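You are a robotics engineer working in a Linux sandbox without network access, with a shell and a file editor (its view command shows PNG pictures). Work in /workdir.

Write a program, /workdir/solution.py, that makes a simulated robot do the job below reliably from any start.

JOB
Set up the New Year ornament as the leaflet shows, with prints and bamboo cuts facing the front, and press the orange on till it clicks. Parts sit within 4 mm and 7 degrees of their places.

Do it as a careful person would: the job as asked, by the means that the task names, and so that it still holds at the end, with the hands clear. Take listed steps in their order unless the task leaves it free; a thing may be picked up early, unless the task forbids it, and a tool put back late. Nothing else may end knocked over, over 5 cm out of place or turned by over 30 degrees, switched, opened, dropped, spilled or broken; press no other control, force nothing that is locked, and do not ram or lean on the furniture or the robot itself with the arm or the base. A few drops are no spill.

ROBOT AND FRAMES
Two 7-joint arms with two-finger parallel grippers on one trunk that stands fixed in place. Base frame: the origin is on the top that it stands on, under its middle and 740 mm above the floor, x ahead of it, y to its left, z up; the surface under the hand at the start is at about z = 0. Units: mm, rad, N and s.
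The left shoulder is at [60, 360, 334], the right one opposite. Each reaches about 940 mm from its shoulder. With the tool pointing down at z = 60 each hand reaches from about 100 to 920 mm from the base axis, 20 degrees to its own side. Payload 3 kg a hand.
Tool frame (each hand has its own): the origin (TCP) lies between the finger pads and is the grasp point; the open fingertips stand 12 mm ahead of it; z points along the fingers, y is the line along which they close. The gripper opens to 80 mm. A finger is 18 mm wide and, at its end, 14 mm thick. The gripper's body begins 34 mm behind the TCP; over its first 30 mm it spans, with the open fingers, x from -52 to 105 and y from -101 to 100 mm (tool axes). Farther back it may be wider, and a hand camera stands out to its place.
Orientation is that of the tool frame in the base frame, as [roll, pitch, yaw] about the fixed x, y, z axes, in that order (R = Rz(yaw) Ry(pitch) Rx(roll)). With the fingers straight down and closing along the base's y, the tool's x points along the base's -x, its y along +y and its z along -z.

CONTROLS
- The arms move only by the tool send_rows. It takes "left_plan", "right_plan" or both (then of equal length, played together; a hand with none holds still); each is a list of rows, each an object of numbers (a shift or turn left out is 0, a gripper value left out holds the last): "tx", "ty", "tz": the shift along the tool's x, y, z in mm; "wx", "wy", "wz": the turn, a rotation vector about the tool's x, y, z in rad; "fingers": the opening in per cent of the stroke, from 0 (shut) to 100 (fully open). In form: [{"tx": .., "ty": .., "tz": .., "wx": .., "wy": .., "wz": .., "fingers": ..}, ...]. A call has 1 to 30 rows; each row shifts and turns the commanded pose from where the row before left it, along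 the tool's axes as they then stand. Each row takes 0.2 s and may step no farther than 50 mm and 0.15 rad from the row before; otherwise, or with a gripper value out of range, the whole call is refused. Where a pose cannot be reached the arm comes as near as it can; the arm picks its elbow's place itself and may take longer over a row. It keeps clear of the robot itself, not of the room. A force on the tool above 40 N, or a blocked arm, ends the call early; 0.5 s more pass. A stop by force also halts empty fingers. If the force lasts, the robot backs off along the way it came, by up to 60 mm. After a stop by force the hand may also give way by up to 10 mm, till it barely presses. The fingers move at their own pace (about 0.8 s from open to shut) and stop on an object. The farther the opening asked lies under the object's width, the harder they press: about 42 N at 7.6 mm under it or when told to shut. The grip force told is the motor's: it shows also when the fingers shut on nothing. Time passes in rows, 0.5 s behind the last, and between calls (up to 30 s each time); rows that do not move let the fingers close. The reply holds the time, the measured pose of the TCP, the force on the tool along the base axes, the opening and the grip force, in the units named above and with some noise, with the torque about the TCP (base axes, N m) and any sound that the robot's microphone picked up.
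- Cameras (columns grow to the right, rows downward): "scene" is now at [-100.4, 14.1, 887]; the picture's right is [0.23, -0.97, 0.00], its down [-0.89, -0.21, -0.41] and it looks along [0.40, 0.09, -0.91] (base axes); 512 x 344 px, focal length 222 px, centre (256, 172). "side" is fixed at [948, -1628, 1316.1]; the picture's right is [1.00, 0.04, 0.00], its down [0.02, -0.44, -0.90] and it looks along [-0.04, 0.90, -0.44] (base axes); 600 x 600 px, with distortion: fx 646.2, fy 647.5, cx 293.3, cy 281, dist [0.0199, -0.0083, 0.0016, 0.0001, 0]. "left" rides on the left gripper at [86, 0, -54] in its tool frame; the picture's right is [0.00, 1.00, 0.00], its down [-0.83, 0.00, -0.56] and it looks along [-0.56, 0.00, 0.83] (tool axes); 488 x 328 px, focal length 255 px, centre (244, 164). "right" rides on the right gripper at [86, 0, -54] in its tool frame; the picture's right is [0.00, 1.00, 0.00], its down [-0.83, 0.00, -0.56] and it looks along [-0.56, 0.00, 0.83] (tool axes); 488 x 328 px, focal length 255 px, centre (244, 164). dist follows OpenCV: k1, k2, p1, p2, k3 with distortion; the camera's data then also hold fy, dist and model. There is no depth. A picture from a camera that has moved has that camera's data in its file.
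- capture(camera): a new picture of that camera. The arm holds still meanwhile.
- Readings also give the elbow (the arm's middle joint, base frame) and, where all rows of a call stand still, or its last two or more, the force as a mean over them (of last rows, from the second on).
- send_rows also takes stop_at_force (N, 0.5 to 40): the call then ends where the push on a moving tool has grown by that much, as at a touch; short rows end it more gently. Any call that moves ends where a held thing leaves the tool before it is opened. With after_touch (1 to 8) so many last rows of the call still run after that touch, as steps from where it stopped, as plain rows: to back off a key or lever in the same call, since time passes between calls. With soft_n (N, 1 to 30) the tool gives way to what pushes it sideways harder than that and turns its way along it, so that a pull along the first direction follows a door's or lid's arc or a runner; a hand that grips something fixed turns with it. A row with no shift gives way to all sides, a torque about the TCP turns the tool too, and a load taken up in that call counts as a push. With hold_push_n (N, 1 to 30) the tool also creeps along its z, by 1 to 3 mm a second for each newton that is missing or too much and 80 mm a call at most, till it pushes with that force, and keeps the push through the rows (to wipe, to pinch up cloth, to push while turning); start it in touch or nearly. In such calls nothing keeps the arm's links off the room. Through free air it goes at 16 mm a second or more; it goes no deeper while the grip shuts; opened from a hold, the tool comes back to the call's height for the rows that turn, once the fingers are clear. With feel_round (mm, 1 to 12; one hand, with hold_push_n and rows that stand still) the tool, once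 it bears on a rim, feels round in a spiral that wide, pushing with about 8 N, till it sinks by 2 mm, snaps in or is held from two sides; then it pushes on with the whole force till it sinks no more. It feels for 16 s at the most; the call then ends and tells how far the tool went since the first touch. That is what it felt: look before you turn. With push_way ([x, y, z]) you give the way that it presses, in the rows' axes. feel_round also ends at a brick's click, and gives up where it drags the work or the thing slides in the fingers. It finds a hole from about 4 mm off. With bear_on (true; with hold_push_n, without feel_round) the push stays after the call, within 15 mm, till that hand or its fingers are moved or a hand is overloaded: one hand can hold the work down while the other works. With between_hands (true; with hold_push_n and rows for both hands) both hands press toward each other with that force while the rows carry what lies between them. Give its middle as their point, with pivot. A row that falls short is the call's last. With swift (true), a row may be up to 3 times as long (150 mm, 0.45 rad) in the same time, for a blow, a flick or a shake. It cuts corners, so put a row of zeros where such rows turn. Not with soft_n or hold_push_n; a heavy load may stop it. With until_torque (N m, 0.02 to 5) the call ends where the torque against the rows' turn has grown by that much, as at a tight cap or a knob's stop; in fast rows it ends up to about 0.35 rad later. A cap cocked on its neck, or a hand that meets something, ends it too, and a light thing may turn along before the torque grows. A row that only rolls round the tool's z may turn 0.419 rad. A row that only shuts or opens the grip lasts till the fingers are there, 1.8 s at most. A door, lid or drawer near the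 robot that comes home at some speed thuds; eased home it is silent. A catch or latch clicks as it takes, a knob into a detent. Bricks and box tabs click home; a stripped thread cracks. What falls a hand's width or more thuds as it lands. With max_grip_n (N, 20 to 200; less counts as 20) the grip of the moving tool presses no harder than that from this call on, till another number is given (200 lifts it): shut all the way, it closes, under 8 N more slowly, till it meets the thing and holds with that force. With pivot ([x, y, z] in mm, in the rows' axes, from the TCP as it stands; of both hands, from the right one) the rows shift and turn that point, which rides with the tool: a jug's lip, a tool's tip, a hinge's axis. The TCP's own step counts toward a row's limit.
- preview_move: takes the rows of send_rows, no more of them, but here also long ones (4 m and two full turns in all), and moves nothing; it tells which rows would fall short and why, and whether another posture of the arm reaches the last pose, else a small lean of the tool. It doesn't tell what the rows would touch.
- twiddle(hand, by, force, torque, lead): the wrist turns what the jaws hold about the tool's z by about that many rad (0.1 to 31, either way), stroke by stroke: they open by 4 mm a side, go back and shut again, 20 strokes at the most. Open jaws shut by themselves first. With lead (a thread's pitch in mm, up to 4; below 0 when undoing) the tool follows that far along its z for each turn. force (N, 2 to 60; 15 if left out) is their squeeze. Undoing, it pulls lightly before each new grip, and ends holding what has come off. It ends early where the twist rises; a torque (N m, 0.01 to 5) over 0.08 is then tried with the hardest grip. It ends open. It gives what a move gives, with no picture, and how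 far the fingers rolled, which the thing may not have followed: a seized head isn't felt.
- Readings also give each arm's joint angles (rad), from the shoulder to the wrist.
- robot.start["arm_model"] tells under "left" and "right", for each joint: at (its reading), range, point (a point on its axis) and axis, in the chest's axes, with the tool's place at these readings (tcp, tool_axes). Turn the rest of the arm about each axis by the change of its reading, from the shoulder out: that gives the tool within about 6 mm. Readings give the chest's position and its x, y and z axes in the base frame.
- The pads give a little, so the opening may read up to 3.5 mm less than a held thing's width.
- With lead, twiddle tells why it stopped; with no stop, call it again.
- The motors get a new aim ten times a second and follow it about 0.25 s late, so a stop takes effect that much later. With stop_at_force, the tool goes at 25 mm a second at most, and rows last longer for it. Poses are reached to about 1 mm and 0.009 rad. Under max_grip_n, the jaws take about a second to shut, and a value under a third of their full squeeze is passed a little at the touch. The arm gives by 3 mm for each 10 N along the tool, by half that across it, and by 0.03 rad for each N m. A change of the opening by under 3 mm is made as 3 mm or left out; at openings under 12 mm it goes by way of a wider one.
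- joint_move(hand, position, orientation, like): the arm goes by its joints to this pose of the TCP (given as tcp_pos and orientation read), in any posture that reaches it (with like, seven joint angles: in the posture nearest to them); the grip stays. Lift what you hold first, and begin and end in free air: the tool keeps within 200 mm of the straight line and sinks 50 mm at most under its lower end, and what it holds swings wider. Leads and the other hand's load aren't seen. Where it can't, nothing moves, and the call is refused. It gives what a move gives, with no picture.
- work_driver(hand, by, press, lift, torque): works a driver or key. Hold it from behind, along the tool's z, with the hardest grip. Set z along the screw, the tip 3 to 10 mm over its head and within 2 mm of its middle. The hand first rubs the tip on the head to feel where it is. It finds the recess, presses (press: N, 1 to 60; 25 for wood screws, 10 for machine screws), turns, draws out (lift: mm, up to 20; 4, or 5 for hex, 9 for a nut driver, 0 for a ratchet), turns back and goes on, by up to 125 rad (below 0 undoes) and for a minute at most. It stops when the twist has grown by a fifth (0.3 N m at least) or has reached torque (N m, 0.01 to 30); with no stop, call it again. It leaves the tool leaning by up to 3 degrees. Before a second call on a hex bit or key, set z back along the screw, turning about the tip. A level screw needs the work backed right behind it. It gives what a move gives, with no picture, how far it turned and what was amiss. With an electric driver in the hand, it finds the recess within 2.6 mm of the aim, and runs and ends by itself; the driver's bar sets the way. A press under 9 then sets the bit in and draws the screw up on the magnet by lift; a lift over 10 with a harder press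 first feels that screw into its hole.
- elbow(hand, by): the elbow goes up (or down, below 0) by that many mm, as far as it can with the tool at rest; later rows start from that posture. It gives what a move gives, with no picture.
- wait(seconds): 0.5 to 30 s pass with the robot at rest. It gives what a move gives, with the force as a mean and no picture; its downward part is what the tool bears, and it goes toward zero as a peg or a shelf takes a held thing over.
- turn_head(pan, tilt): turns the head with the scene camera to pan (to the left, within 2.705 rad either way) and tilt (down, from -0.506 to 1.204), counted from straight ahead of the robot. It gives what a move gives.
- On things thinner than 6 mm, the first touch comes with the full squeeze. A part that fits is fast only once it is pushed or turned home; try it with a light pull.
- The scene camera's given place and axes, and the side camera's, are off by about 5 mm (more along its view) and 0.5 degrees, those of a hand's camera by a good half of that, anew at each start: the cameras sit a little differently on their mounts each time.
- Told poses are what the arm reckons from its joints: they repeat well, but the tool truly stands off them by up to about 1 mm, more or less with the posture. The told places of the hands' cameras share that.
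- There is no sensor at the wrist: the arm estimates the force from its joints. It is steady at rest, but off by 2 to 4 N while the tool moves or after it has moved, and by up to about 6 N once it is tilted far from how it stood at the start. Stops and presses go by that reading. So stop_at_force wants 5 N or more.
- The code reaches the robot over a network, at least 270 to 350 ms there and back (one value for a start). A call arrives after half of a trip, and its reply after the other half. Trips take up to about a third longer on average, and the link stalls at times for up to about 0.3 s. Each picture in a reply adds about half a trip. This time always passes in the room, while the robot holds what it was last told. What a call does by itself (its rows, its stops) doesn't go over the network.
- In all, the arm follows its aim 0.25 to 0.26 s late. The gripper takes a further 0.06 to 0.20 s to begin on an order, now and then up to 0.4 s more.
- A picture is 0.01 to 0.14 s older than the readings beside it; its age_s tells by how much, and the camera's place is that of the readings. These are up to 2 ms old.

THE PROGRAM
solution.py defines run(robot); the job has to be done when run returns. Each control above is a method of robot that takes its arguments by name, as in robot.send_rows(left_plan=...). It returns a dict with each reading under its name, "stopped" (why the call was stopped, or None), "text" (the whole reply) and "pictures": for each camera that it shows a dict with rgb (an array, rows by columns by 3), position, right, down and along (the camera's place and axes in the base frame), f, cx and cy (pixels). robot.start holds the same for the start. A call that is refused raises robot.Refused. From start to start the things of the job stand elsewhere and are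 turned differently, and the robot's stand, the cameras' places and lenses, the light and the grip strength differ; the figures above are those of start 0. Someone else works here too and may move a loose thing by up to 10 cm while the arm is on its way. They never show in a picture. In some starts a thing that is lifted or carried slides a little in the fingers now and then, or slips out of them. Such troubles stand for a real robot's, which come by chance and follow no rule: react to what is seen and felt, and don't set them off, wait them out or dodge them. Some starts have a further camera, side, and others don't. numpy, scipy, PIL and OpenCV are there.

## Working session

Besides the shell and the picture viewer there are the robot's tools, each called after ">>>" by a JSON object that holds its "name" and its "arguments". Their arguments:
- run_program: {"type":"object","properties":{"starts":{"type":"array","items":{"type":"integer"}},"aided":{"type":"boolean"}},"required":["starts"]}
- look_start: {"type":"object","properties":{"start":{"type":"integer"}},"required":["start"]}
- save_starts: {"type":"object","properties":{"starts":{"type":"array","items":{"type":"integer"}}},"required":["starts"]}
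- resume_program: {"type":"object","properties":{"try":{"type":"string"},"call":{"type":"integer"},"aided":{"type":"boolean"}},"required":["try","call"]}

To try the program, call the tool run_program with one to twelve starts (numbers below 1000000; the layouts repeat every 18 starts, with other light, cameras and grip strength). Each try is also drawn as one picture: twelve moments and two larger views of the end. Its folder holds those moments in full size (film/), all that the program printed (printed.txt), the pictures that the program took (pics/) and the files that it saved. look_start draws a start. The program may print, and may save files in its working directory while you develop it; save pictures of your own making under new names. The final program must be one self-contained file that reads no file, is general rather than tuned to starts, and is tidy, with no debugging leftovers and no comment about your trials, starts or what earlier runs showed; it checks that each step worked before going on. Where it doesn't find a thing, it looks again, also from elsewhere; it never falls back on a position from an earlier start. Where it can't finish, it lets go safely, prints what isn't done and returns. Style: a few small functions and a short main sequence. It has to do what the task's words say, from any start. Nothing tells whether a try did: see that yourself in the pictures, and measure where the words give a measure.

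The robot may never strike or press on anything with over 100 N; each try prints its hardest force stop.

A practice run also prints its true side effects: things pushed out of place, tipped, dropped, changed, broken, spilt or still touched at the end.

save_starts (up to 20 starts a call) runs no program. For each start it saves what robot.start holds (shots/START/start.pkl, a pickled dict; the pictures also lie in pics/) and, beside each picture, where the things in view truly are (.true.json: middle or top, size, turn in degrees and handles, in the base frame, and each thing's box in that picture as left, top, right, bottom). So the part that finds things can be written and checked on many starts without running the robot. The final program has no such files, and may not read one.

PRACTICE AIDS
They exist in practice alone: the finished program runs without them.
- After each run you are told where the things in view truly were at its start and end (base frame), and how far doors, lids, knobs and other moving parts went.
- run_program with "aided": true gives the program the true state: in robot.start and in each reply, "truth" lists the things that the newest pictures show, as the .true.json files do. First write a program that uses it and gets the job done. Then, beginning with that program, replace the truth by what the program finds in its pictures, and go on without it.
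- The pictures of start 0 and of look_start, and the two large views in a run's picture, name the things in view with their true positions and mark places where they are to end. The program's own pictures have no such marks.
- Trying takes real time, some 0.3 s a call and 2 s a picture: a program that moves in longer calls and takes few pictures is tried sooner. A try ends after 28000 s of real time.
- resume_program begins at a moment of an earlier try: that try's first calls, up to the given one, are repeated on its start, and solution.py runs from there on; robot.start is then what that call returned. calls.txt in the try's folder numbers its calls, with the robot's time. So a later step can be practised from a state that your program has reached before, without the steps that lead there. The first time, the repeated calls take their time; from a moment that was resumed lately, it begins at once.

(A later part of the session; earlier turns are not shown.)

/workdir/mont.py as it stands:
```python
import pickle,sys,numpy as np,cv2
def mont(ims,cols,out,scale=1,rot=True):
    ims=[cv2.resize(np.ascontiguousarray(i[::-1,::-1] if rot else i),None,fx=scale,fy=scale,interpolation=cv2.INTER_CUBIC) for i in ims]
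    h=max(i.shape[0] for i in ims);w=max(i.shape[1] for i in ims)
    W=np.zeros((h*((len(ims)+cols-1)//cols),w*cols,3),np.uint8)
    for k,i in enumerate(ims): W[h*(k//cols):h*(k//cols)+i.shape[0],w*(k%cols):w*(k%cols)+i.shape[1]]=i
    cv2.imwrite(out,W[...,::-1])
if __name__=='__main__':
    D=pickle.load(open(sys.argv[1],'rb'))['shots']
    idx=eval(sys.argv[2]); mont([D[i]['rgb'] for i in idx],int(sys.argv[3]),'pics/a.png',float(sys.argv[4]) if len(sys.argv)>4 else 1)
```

View /workdir/pics/b.png

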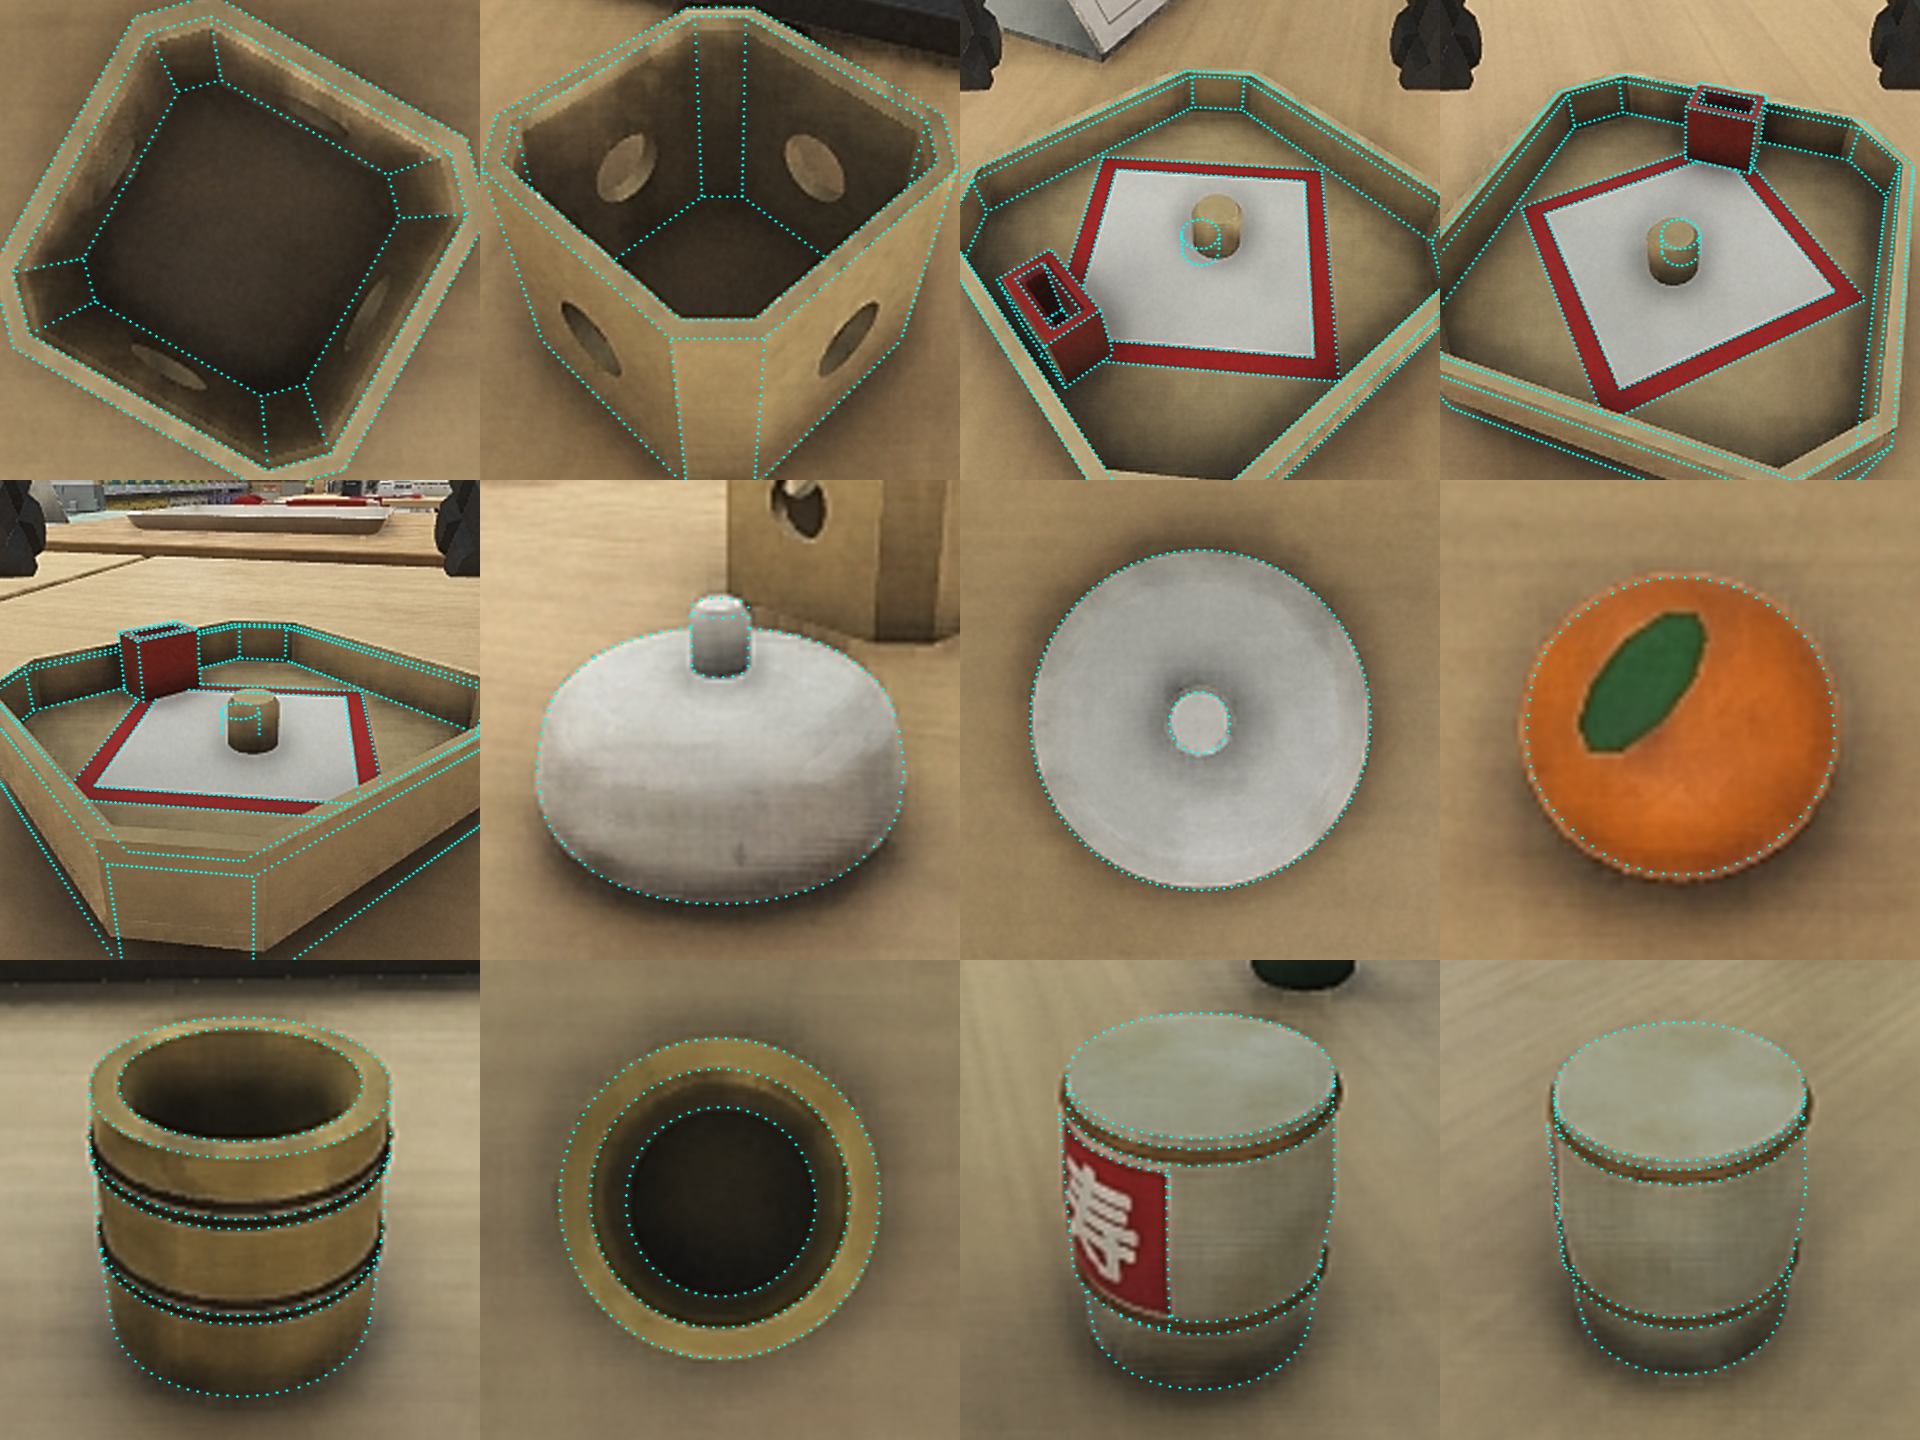

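```bash
cd /workdir && ls -la . src runs && cat src/a_base.py src/b_shape.py
```

```text
.:
total 88
drwxr-xr-x  8 agent agent 4096 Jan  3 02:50 .
drwxr-xr-x 22 root  root  4096 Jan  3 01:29 ..
drwxr-xr-x  2 agent agent 4096 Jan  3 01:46 __pycache__
-rw-r--r--  1 agent agent 2429 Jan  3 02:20 calib.py
-rw-r--r--  1 agent agent 4954 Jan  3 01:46 devlib.py
-rw-r--r--  1 agent agent 5483 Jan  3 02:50 dims.py
-rw-r--r--  1 agent agent 2053 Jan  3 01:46 kin.py
-rw-r--r--  1 agent agent  868 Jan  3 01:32 lay.py
-rw-r--r--  1 agent agent  874 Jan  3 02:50 m1.py
-rw-r--r--  1 agent agent 5338 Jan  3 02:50 measure.py
-rw-r--r--  1 agent agent  690 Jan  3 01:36 mont.py
-rw-r--r--  1 agent agent 1233 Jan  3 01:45 ortho.py
drwxr-xr-x  2 agent agent 4096 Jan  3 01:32 pics
drwxr-xr-x  9 agent agent 4096 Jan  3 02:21 runs
drwxr-xr-x 60 agent agent 4096 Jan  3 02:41 shots
-rw-r--r--  1 agent agent 2199 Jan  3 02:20 solution.py
drwxr-xr-x  2 agent agent 4096 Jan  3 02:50 src
drwxr-xr-x  3 agent agent 4096 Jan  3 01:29 start0

runs:
total 36
drwxr-xr-x 9 agent agent 4096 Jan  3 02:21 .
drwxr-xr-x 8 agent agent 4096 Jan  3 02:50 ..
drwxr-xr-x 3 agent agent 4096 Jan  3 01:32 002_start5
drwxr-xr-x 4 agent agent 4096 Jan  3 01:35 003_start6
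drwxr-xr-x 4 agent agent 4096 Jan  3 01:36 004_start6
drwxr-xr-x 4 agent agent 4096 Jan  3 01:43 005_start12
drwxr-xr-x 4 agent agent 4096 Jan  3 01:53 006_start4
drwxr-xr-x 4 agent agent 4096 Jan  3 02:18 007_start9
drwxr-xr-x 4 agent agent 4096 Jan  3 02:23 008_start14

src:
total 16
drwxr-xr-x 2 agent agent 4096 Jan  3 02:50 .
drwxr-xr-x 8 agent agent 4096 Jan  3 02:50 ..
-rw-r--r-- 1 agent agent 1021 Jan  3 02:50 a_base.py
-rw-r--r-- 1 agent agent 2947 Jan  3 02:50 b_shape.py
import itertools

import cv2
import numpy as np
from scipy import ndimage
from scipy.spatial import cKDTree
from scipy.spatial.transform import Rotation

DEG = np.pi / 180
UP = np.array([0.0, 0.0, 1.0])


class Trouble(Exception):
    """A step did not work out."""


# ---------------------------------------------------------------- poses (4 x 4, mm)

def pose(shift=(0, 0, 0), turn=(0, 0, 0)):
    T = np.eye(4)
    T[:3, :3] = Rotation.from_rotvec(turn).as_matrix()
    T[:3, 3] = shift
    return T


def flat(x=0, y=0, z=0, yaw=0):
    return pose((x, y, z), (0, 0, yaw))


def inv(T):
    return np.linalg.inv(T)


def apply(T, points):
    return points @ T[:3, :3].T + T[:3, 3]


def twist(T):
    """Shift and rotation vector of a pose."""
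    return np.r_[T[:3, 3], Rotation.from_matrix(T[:3, :3]).as_rotvec()]


def yaw_of(T):
    return np.arctan2(T[1, 0] - T[0, 1], T[0, 0] + T[1, 1])


def norm(v):
    return np.linalg.norm(v, axis=-1)


def unit(v):
    return v / np.maximum(norm(v), 1e-9)[..., None]


# ---------------------------------------------------------------- shapes

def circle(r, n=32):
    a = np.arange(n) * 2 * np.pi / n
    return r * np.c_[np.cos(a), np.sin(a)]


def rect(a, b):
    return np.array([[a, -b], [a, b], [-a, b], [-a, -b]], float)


def octagon(half, cut):
    corner = np.array([[half, half - cut], [half - cut, half]])
    return np.vstack([corner @ flat(yaw=k * np.pi / 2)[:2, :2].T for k in range(4)])


def loft(*rows, at=np.eye(4)):
    """A skin over (outline, height, colour up to the next outline), running out, up and in."""
    grid = np.array([np.c_[line, np.broadcast_to(z, len(line))] for line, z, _ in rows])
    return apply(at, grid), np.array([colour for _, _, colour in rows[:-1]], float)


def lathe(*rows, at=np.eye(4), n=32):
    return loft(*[(circle(r, n), z, colour) for r, z, colour in rows], at=at)


def slab(line, low, high, side, top=None, at=np.eye(4)):
    top, hub = top or side, line * 0 + line.mean(0)
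    return loft((hub, low, side), (line, low, side), (line, high, top), (hub, high, top), at=at)


def tube(outer, inner, low, high, side, top, inside, at=np.eye(4)):
    return loft((outer, low, side), (outer, high, top), (inner, high, inside), (inner, low, inside), at=at)


class Shape:
    """Triangles with their colours, and the edges that may show in a picture."""

    def __init__(self, *skins):
        faces, colours, ends, sides, marked = [], [], [], [], []
        for grid, colour in skins:
            ahead = np.roll(grid, -1, 1)
            normal = unit(np.cross(ahead[1:] - grid[:-1], grid[1:] - ahead[:-1]))
            for corners in ((grid[:-1], ahead[:-1], ahead[1:]), (grid[:-1], ahead[1:], grid[1:])):
                faces.append(np.stack(corners, 2).reshape(-1, 3, 3))
                colours.append(np.repeat(colour, grid.shape[1], 0))
            change = np.r_[True, (colour[1:] != colour[:-1]).any(1), True]
            padded = np.concatenate([normal[:1], normal, normal[-1:]])
            ends += [np.stack([grid, ahead], 2), np.stack([grid[:-1], grid[1:]], 2)]
            sides += [np.stack([padded[:-1], padded[1:]], 2), np.stack([np.roll(normal, 1, 1), normal], 2)]
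            marked += [np.repeat(change, grid.shape[1]), np.zeros(normal[..., 0].size, bool)]
        faces, colours = np.concatenate(faces), np.concatenate(colours)
        normal = np.cross(faces[:, 1] - faces[:, 0], faces[:, 2] - faces[:, 0])
        real = norm(normal) > 1e-6
        self.faces, self.colours, self.normals = faces[real], colours[real], unit(normal[real])
        self.ends, self.sides = (np.concatenate([a.reshape(-1, 2, 3) for a in part]) for part in (ends, sides))
        self.marked = np.concatenate(marked) | (np.prod(self.sides, 1).sum(1) < 0.75)
        corners = self.faces.reshape(-1, 3)
        self.middle = (corners.min(0) + corners.max(0)) / 2
        self.radius = norm(corners - self.middle).max()
        self.height = corners[:, 2].max()
```

```bash
cd /workdir && cat dims.py measure.py m1.py
```

```text
exec(open('/workdir/src/a_base.py').read()); exec(open('/workdir/src/b_shape.py').read())
TABLE=(190,165,125); BLACK=(55,55,57); GOLD=(215,165,60); DGOLD=(70,50,15); WOOD=(185,160,112); SIDE=(165,138,92); DARK=(75,60,38)
WHITE=(205,203,200); RED=(170,40,40); STRAW=(160,130,65); ROPE=(45,35,22); CREAM=(185,180,155); BROWN=(130,85,40); GREEN=(55,115,45); PINE=(30,65,32); CUT=(210,205,160); PITH=(160,150,95); ORANGE=(215,110,30)
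UPRIGHT=pose(turn=(np.pi/2,0,0))
P={}
P['board']=dict(w=138,d=82,t=12,rx=100,ry=20,ro=21,ri=18.5,rz=20.5,bx=80,by=-48,bo=19,bi=17,bz=20.5,px=-82,py=-52,pa=17,pb=6,pia=14,pib=3.5,pz=24,cx=60,cw=10,cy=70,co=6,ci=3,cz=32,sx=102.5,so=106,sw=6,sz=32,h=22.5,hc=5,hz=20)
def board(p):
    s=[slab(rect(p['w'],p['d']),0,p['t'],(40,38,36),BLACK),slab(octagon(p['h'],p['hc']),p['t'],p['hz'],(30,30,30),BLACK),
       tube(circle(p['bo']),circle(p['bi']),p['t'],p['bz'],DGOLD,GOLD,DGOLD,flat(p['bx'],p['by'])),
       tube(rect(p['pa'],p['pb']),rect(p['pia'],p['pib']),p['t'],p['pz'],DGOLD,GOLD,DGOLD,flat(p['px'],p['py']))]
    for k in(-1,1):
        s.append(tube(circle(p['ro']),circle(p['ri']),p['t'],p['rz'],DGOLD,GOLD,DGOLD,flat(k*p['rx'],p['ry'])))
        s.append(slab(rect((p['so']-p['sx'])/2,p['sw']),p['t'],p['sz'],DGOLD,GOLD,flat(k*(p['so']+p['sx'])/2,p['cy'])))
        for j in(-1,1): s.append(slab(rect(p['cw'],(p['co']-p['ci'])/2),p['t'],p['cz'],DGOLD,GOLD,flat(k*p['cx'],p['cy']+j*(p['co']+p['ci'])/2)))
    return Shape(*s)
P['foot']=dict(o=27,oc=7,i=24,ic=5.5,h=44)
def foot(p): return Shape(tube(octagon(p['o'],p['oc']),octagon(p['i'],p['ic']),0,p['h'],SIDE,WOOD,DARK))
P['tray']=dict(o=50,oc=14,i=47,ic=12.5,b=6,f=9,h=23,ro=42,ri=35.5,pr=5,pz=20,sy=38,sa=9.5,sb=5.5,sia=7,sib=3,sz=29)
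def tray(p):
    o,i=octagon(p['o'],p['oc']),octagon(p['i'],p['ic']); F=(140,120,80)
    return Shape(loft((o*0,p['b'],SIDE),(o,p['b'],SIDE),(o,p['h'],WOOD),(i,p['h'],DARK),(i,p['f'],F),(i*0,p['f'],F)),
      lathe((p['ro'],p['f']+.3,RED),(p['ri'],p['f']+.3,WHITE),(0,p['f']+.3,WHITE),n=4),
      slab(circle(p['pr'],16),p['f'],p['pz'],SIDE,WOOD),
      tube(rect(p['sa'],p['sb']),rect(p['sia'],p['sib']),p['f'],p['sz'],(110,25,25),RED,(40,10,10),flat(0,p['sy'])))
def bun(r,h,p,col):
    zs=np.array([0,.1,.25,.45,.65,.8,.92,1])*h
    return [(p[f'r{k}'],z,col) for k,z in enumerate(zs)]
P['small']=dict(r0=17,r1=20.5,r2=22.5,r3=23,r4=21.5,r5=18.5,r6=13,r7=5,h=22,pr=3.5,pz=29)
P['large']=dict(r0=22,r1=26,r2=28.5,r3=29,r4=27,r5=23,r6=16,r7=6.5,h=26,pr=5,pz=34)
def small(p): return Shape(lathe((0,0,WHITE),*bun(0,p['h'],p,WHITE),(p['pr'],p['h'],WHITE),(p['pr'],p['pz'],WHITE),(0,p['pz'],WHITE),n=48))
large=small
P['orange']=dict(r0=7,r1=11,r2=14,r3=15.5,r4=15,r5=13,r6=9,r7=3,h=24)
def orange(p): return Shape(lathe((0,0,ORANGE),*bun(0,p['h'],p,ORANGE),(0,p['h'],ORANGE),n=48))
P['tub']=dict(o=17,i=13.5,h=34,a=11,b=14,c=24,d=27,e=17.4)
def tub(p): return Shape(lathe((0,0,STRAW),(p['o'],0,STRAW),(p['e'],p['a'],ROPE),(p['e'],p['b'],STRAW),(p['e'],p['c'],ROPE),(p['e'],p['d'],STRAW),(p['o'],p['h'],(175,145,75)),(p['i'],p['h'],(70,55,30)),(p['i']-1,4,ROPE),(0,4,ROPE)))
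P['barrel']=dict(r0=15,a=9,b=10.5,r1=15.8,r2=16.1,c=33,d=34.5,r3=15.6,r4=15,h=36,la=40,l0=11.5,l1=31,lr=16.3)
def barrel(p):
    C=(160,150,120); a=np.linspace(-1,1,9)*p['la']*DEG; arc=np.c_[np.sin(a),-np.cos(a)]; line=np.r_[arc*p['lr'],arc[::-1]*15]
    return Shape(lathe((0,0,C),(p['r0'],0,C),(p['r1'],p['a'],BROWN),(p['r1'],p['b'],C),(p['r2'],21,C),(p['r3'],p['c'],BROWN),(p['r3'],p['d'],C),(p['r4'],p['h'],CREAM),(0,p['h'],CREAM)),loft((line,p['l0'],RED),(line,p['l1'],RED)))
P['bamboo']=dict(r=11.5,h=30,nr=13,nh=41,pr=5.3,x0=0,y0=5.8,z0=93,x1=-5.2,y1=-3,z1=76,x2=5.2,y2=-3,z2=60,sl=1.3,pi=3.4)
def bamboo(p):
    s=[lathe((0,0,PINE),(p['r'],0,PINE),(p['r'],p['h'],PINE),(0,p['h'],PINE))]
    for k in range(3):
        c=circle(p['pr'],16); ci=circle(p['pi'],16); z=p[f'z{k}']
        s.append(loft((c,p['h'],GREEN),(c,z+c[:,1]*p['sl'],CUT),(ci,z+ci[:,1]*p['sl'],PITH),(c*0,z,PITH),at=flat(p[f'x{k}'],p[f'y{k}'])))
    return Shape(*s)
P['fan']=dict(R=62,a=50,z=44,sw=6,sh=51,t=2,sun=11,sz=87)
def fan(p):
    a=np.linspace(1,-1,13)*p['a']*DEG; line=np.r_[[[0,p['z']]],np.c_[np.sin(a),np.cos(a)]*p['R']+[0,p['z']]]
    return Shape(slab(line,-p['t'],p['t'],RED,at=UPRIGHT),slab(rect(p['sw'],2.1),0,p['sh'],(40,30,25)),slab(circle(p['sun'],16)+[0,p['sz']],0,2.2,GOLD,at=UPRIGHT))
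P['screen']=dict(w=100,h=125,f=2,sx=66,sz=103,sr=13)
def screen(p):
    return Shape(slab(rect(p['w'],2),0,p['h'],(40,30,28)),slab(rect(p['w']-p['f'],p['h']/2-p['f'])+[0,p['h']/2],0,2.1,(170,125,40),at=UPRIGHT),slab(circle(p['sr'],16)+[p['sx'],p['sz']],0,2.2,(190,60,45),at=UPRIGHT))
P['plaque']=dict(w=13,h=66,t=2.5)
def plaque(p): return Shape(slab(rect(p['w'],p['t']),0,p['h'],(185,165,115)))
P['holder']=dict(w=130,d=45,t=8,cx=50,cw=10,co=6,ci=3,cz=28,fa=9.5,fb=5.5,fz=22,pa=16.5,pb=6,pz=20)
def holder(p):
    H=(185,150,105);S=(140,108,70)
    s=[slab(rect(p['w'],p['d']),0,p['t'],S,H),tube(rect(p['fa'],p['fb']),rect(7,3),p['t'],p['fz'],S,H,DARK,flat(-50,-30)),tube(rect(p['pa'],p['pb']),rect(14,3.5),p['t'],p['pz'],S,H,DARK,flat(60,-30))]
    for k in(-1,1):
        for j in(-1,1): s.append(slab(rect(p['cw'],(p['co']-p['ci'])/2),p['t'],p['cz'],S,H,flat(k*p['cx'],30+j*(p['co']+p['ci'])/2)))
    return Shape(*s)
P['pad']=dict(x=8.8,t=10,z0=-6,z1=12,y=0)
def pad(p): return Shape(*[slab(rect(p['x'],p['t']/2),p['z0'],p['z1'],(45,45,45),at=flat(0,k*(40+p['y']+p['t']/2))) for k in(-1,1)])
import pickle,sys
from dims import *
from mont import mont
F=255.2; C0=np.array([243.5,163.5])
def px(X): return X[...,:2]/X[...,2:]*F+C0
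def cast(tris,X):
    w=np.linalg.inv(tris.transpose(0,2,1))@X.T
    s=np.where((w>=0).all(1),w.sum(1),0); i=s.argmax(0); return i,s.max(0)
def samples(shape,T,step=2.5):
    E=apply(T,shape.ends); facing=np.einsum('esk,ek->es',shape.sides@T[:3,:3].T,E.mean(1))<0
    k=np.flatnonzero((facing.any(1)&shape.marked|(facing[:,0]!=facing[:,1]))&(E[...,2].min(1)>20))
    L=norm(px(E[k,0])-px(E[k,1])); cum=np.r_[0,np.cumsum(L)]; s=np.arange(step/2,cum[-1],step); j=np.searchsorted(cum,s)-1
    return k[j],(s-cum[j])/L[j]
def pts(shape,e,t): return shape.ends[e,0]*(1-t[:,None])+shape.ends[e,1]*t[:,None]
def visible(shape,T,others,mask=True):
    e,t=samples(shape,T); X=apply(T,pts(shape,e,t)); uv=px(X)
    d=unit(px(apply(T,shape.ends[e,1]))-px(apply(T,shape.ends[e,0]))); n=np.c_[d[:,1],-d[:,0]]
    tris=[];col=[]
    for s,S in [(shape,T)]+others:
        f=apply(S,s.faces); k=np.einsum('tk,tk->t',s.normals@S[:3,:3].T,f[:,0])<-1e-3; tris.append(f[k]); col.append(s.colours[k])
    tris=np.concatenate(tris); col=np.concatenate(col)
    ok=(cast(tris,X)[1]<1+.6/norm(X))&(uv>5).all(1)&(uv<[482,322]).all(1)
    if mask: ok&=~((uv[:,1]>225)&(abs(uv[:,0]-244)>82))
    cs=[]
    for sg in(-1,1):
        i,s=cast(tris,np.c_[(uv+sg*.7*n-C0)/F,np.ones(len(uv))]); cs.append(np.where(s[:,None]>0,col[i],TABLE))
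    dc=cs[1]-cs[0]
    return e[ok],t[ok],uv[ok],n[ok],dc[ok]
def search(im,uv,n,dc,rng):
    s=np.arange(-rng-1,rng+1.01,.5); q=uv[:,None]+n[:,None]*s[None,:,None]; tg=np.c_[-n[:,1],n[:,0]][:,None]
    pr=sum(cv2.remap(im,(q+k*tg).astype(np.float32),None,cv2.INTER_CUBIC) for k in(-1,0,1))/3
    g=pr[:,2:]-pr[:,:-2]; s=s[1:-1]
    r=np.where(norm(dc)[:,None]>45,np.einsum('nsk,nk->ns',g,unit(dc)),norm(g))
    pk=(r[:,1:-1]>=r[:,:-2])&(r[:,1:-1]>r[:,2:]); sc=np.where(pk,r[:,1:-1],0)*np.exp(-.5*(s[1:-1]/rng)**2)
    i=sc.argmax(1)+1; a=np.arange(len(i)); A,B,C=r[a,i-1],r[a,i],r[a,i+1]
    off=s[i]+.5*np.clip(.5*(A-C)/np.minimum(A-2*B+C,-1e-6),-.5,.5)
    return off,np.clip(sc.max(1)/25,0,1)*(sc.max(1)>5)
NAMES={'board':'lacquer board','foot':'offering stand foot','tray':'offering tray','small':'small mochi','large':'large mochi','orange':'toy orange','tub':'straw tub0','barrel':'sake barrel','bamboo':'bamboo bundle0','fan':'red fan','screen':'gold screen','plaque':'greeting plaque','holder':'ornament holder'}
def tpose(t): return flat(t['centre'][0],t['centre'][1],t['foot_top_z'][0],t['yaw']*DEG)
def camT(d): T=np.eye(4);T[:3,:3]=d['R'];T[:3,3]=d['P']; return T
def measure(name,data,fixed=(),show=0,iters=(3,3,2,2,1.5,1.5,1.5),camsig=(.5,.1),crop=70,scale=3):
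    """data: list of (D, truth key, shot indices)"""
    f=globals()[name]; p=dict(P[name]); keys=[k for k in p if k not in fixed]
    views=[]
    for g,(D,key,idx) in enumerate(data):
        for i in idx:
            d=D['shots'][i]; oth=[(globals()[n](P[n]),inv(camT(d))@tpose(t)) for kk,t in D['truth'].items() for n in NAMES if NAMES[n].rstrip('0')==t['name'] and kk!=key and norm(np.subtract(t['centre'],D['truth'][key]['centre']))<200]
            views.append(dict(g=g,cam=camT(d),im=cv2.GaussianBlur(d['rgb'].astype(np.float32),(0,0),.5),oth=oth,rgb=d['rgb']))
    T0=[tpose(D['truth'][key]) for D,key,_ in data]
    nk=len(keys); ng=len(data); x=np.zeros(nk+3*ng+6*len(views))
    sig=np.r_[[2.]*nk,[.7,.7,1*DEG]*ng,([camsig[0]]*3+[camsig[1]*DEG]*3)*len(views)]
    def state(x):
        q={**p,**{k:p[k]+x[i] for i,k in enumerate(keys)}}; return q,f(q)
    def TV(x,j):
        v=views[j]; a=x[nk+3*v['g']:][:3]; c=x[nk+3*ng+6*j:][:6]; return inv(v['cam']@pose(c[:3],c[3:]))@T0[v['g']]@flat(a[0],a[1],0,a[2])
    for rng in iters:
        q,sh=state(x); M=[]
        for j,v in enumerate(views):
            e,t,uv,n,dc=visible(sh,TV(x,j),v['oth'])
            off,w=search(v['im'],uv,n,dc,rng) if len(e) else (np.zeros(0),)*2
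            M.append((e,t,uv+n*off[:,None],n,w))
        def res(x,sh): return np.concatenate([((px(apply(TV(x,j),pts(sh,e,t)))-uv)*n).sum(1) for j,(e,t,uv,n,w) in enumerate(M)])
        r=res(x,sh); J=np.zeros((len(r),len(x)))
        for i in range(len(x)):
            y=x.copy(); y[i]+=1e-4; J[:,i]=(res(y,state(y)[1] if i<nk else sh)-r)/1e-4
        w0=np.concatenate([m[4] for m in M]); dx=np.zeros(len(x))
        for _ in range(5):
            w=w0/(1+((r+J@dx)/(rng/4))**2); H=J.T@(J*w[:,None])+np.diag(1/sig**2); dx=-np.linalg.solve(H,J.T@(w*r)+x/sig**2)
        x+=dx
    q,sh=state(x); sd=np.sqrt(np.diag(np.linalg.inv(H)))
    print(name,'mad',np.median(abs(r[w0>.3])).round(2),' '.join(f'{k}={q[k]:.2f}({sd[i]:.1f})' for i,k in enumerate(keys)),x[nk:nk+3*ng].round(2))
    P[name]=q; out=[]
    for j,v in enumerate(views[:show]):
        T=TV(x,j); e,t,uv,n,dc=visible(sh,T,v['oth']); c=px(apply(T,sh.middle))
        A=np.array([[-scale,0,scale*(c[0]+crop)],[0,-scale,scale*(c[1]+crop)]]); im=cv2.warpAffine(v['rgb'],A,(2*crop*scale,)*2,flags=cv2.INTER_CUBIC)
        for u in uv@A[:,:2].T+A[:,2]: cv2.circle(im,tuple(np.round(u*16).astype(int)),12,(0,255,255),-1,cv2.LINE_AA,4)
        out.append(im)
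    return out
L=lambda r:pickle.load(open(f'/workdir/runs/{r}/ex1.pkl','rb'))
D5,D6,D7,D8=L('005_start12'),L('006_start4'),L('007_start9'),L('008_start14')
from measure import *
o=measure('board',[(D6,'lacquer board',[2,3,4,6,7,8,5,9,10,11,12,13,14,15,16]),(D5,'lacquer board',[0,1,2,3])],show=6,crop=160,scale=2)
mont(o,3,'pics/a.png',1,False)
o=measure('foot',[(D5,'offering stand foot',[5,7,9,6,8]),(D6,'offering stand foot',[2,3,4])],show=2,crop=80)
o+=measure('tray',[(D5,'offering tray',[11,12,13,10])],show=3,crop=120,scale=2)
o+=measure('small',[(D5,'small mochi',[23,19,20,21,22,7,8,9]),(D6,'small mochi',[20,21])],show=1,crop=60,scale=4)
o+=measure('large',[(D5,'large mochi',[14,4,9,13,23]),(D8,'large mochi',[10,11,12])],show=1,crop=80)
o+=measure('orange',[(D5,'toy orange',[56,57,58,59,6,8,9,23])],show=1,crop=48,scale=5)
o+=measure('tub',[(D6,'straw tub0',[21,20,22,23,24,25])],show=2,crop=60,scale=4)
o+=measure('barrel',[(D6,'sake barrel',[18,19,17,38,46])],show=2,crop=60,scale=4)
mont(o,4,'pics/b.png',1,False)
```

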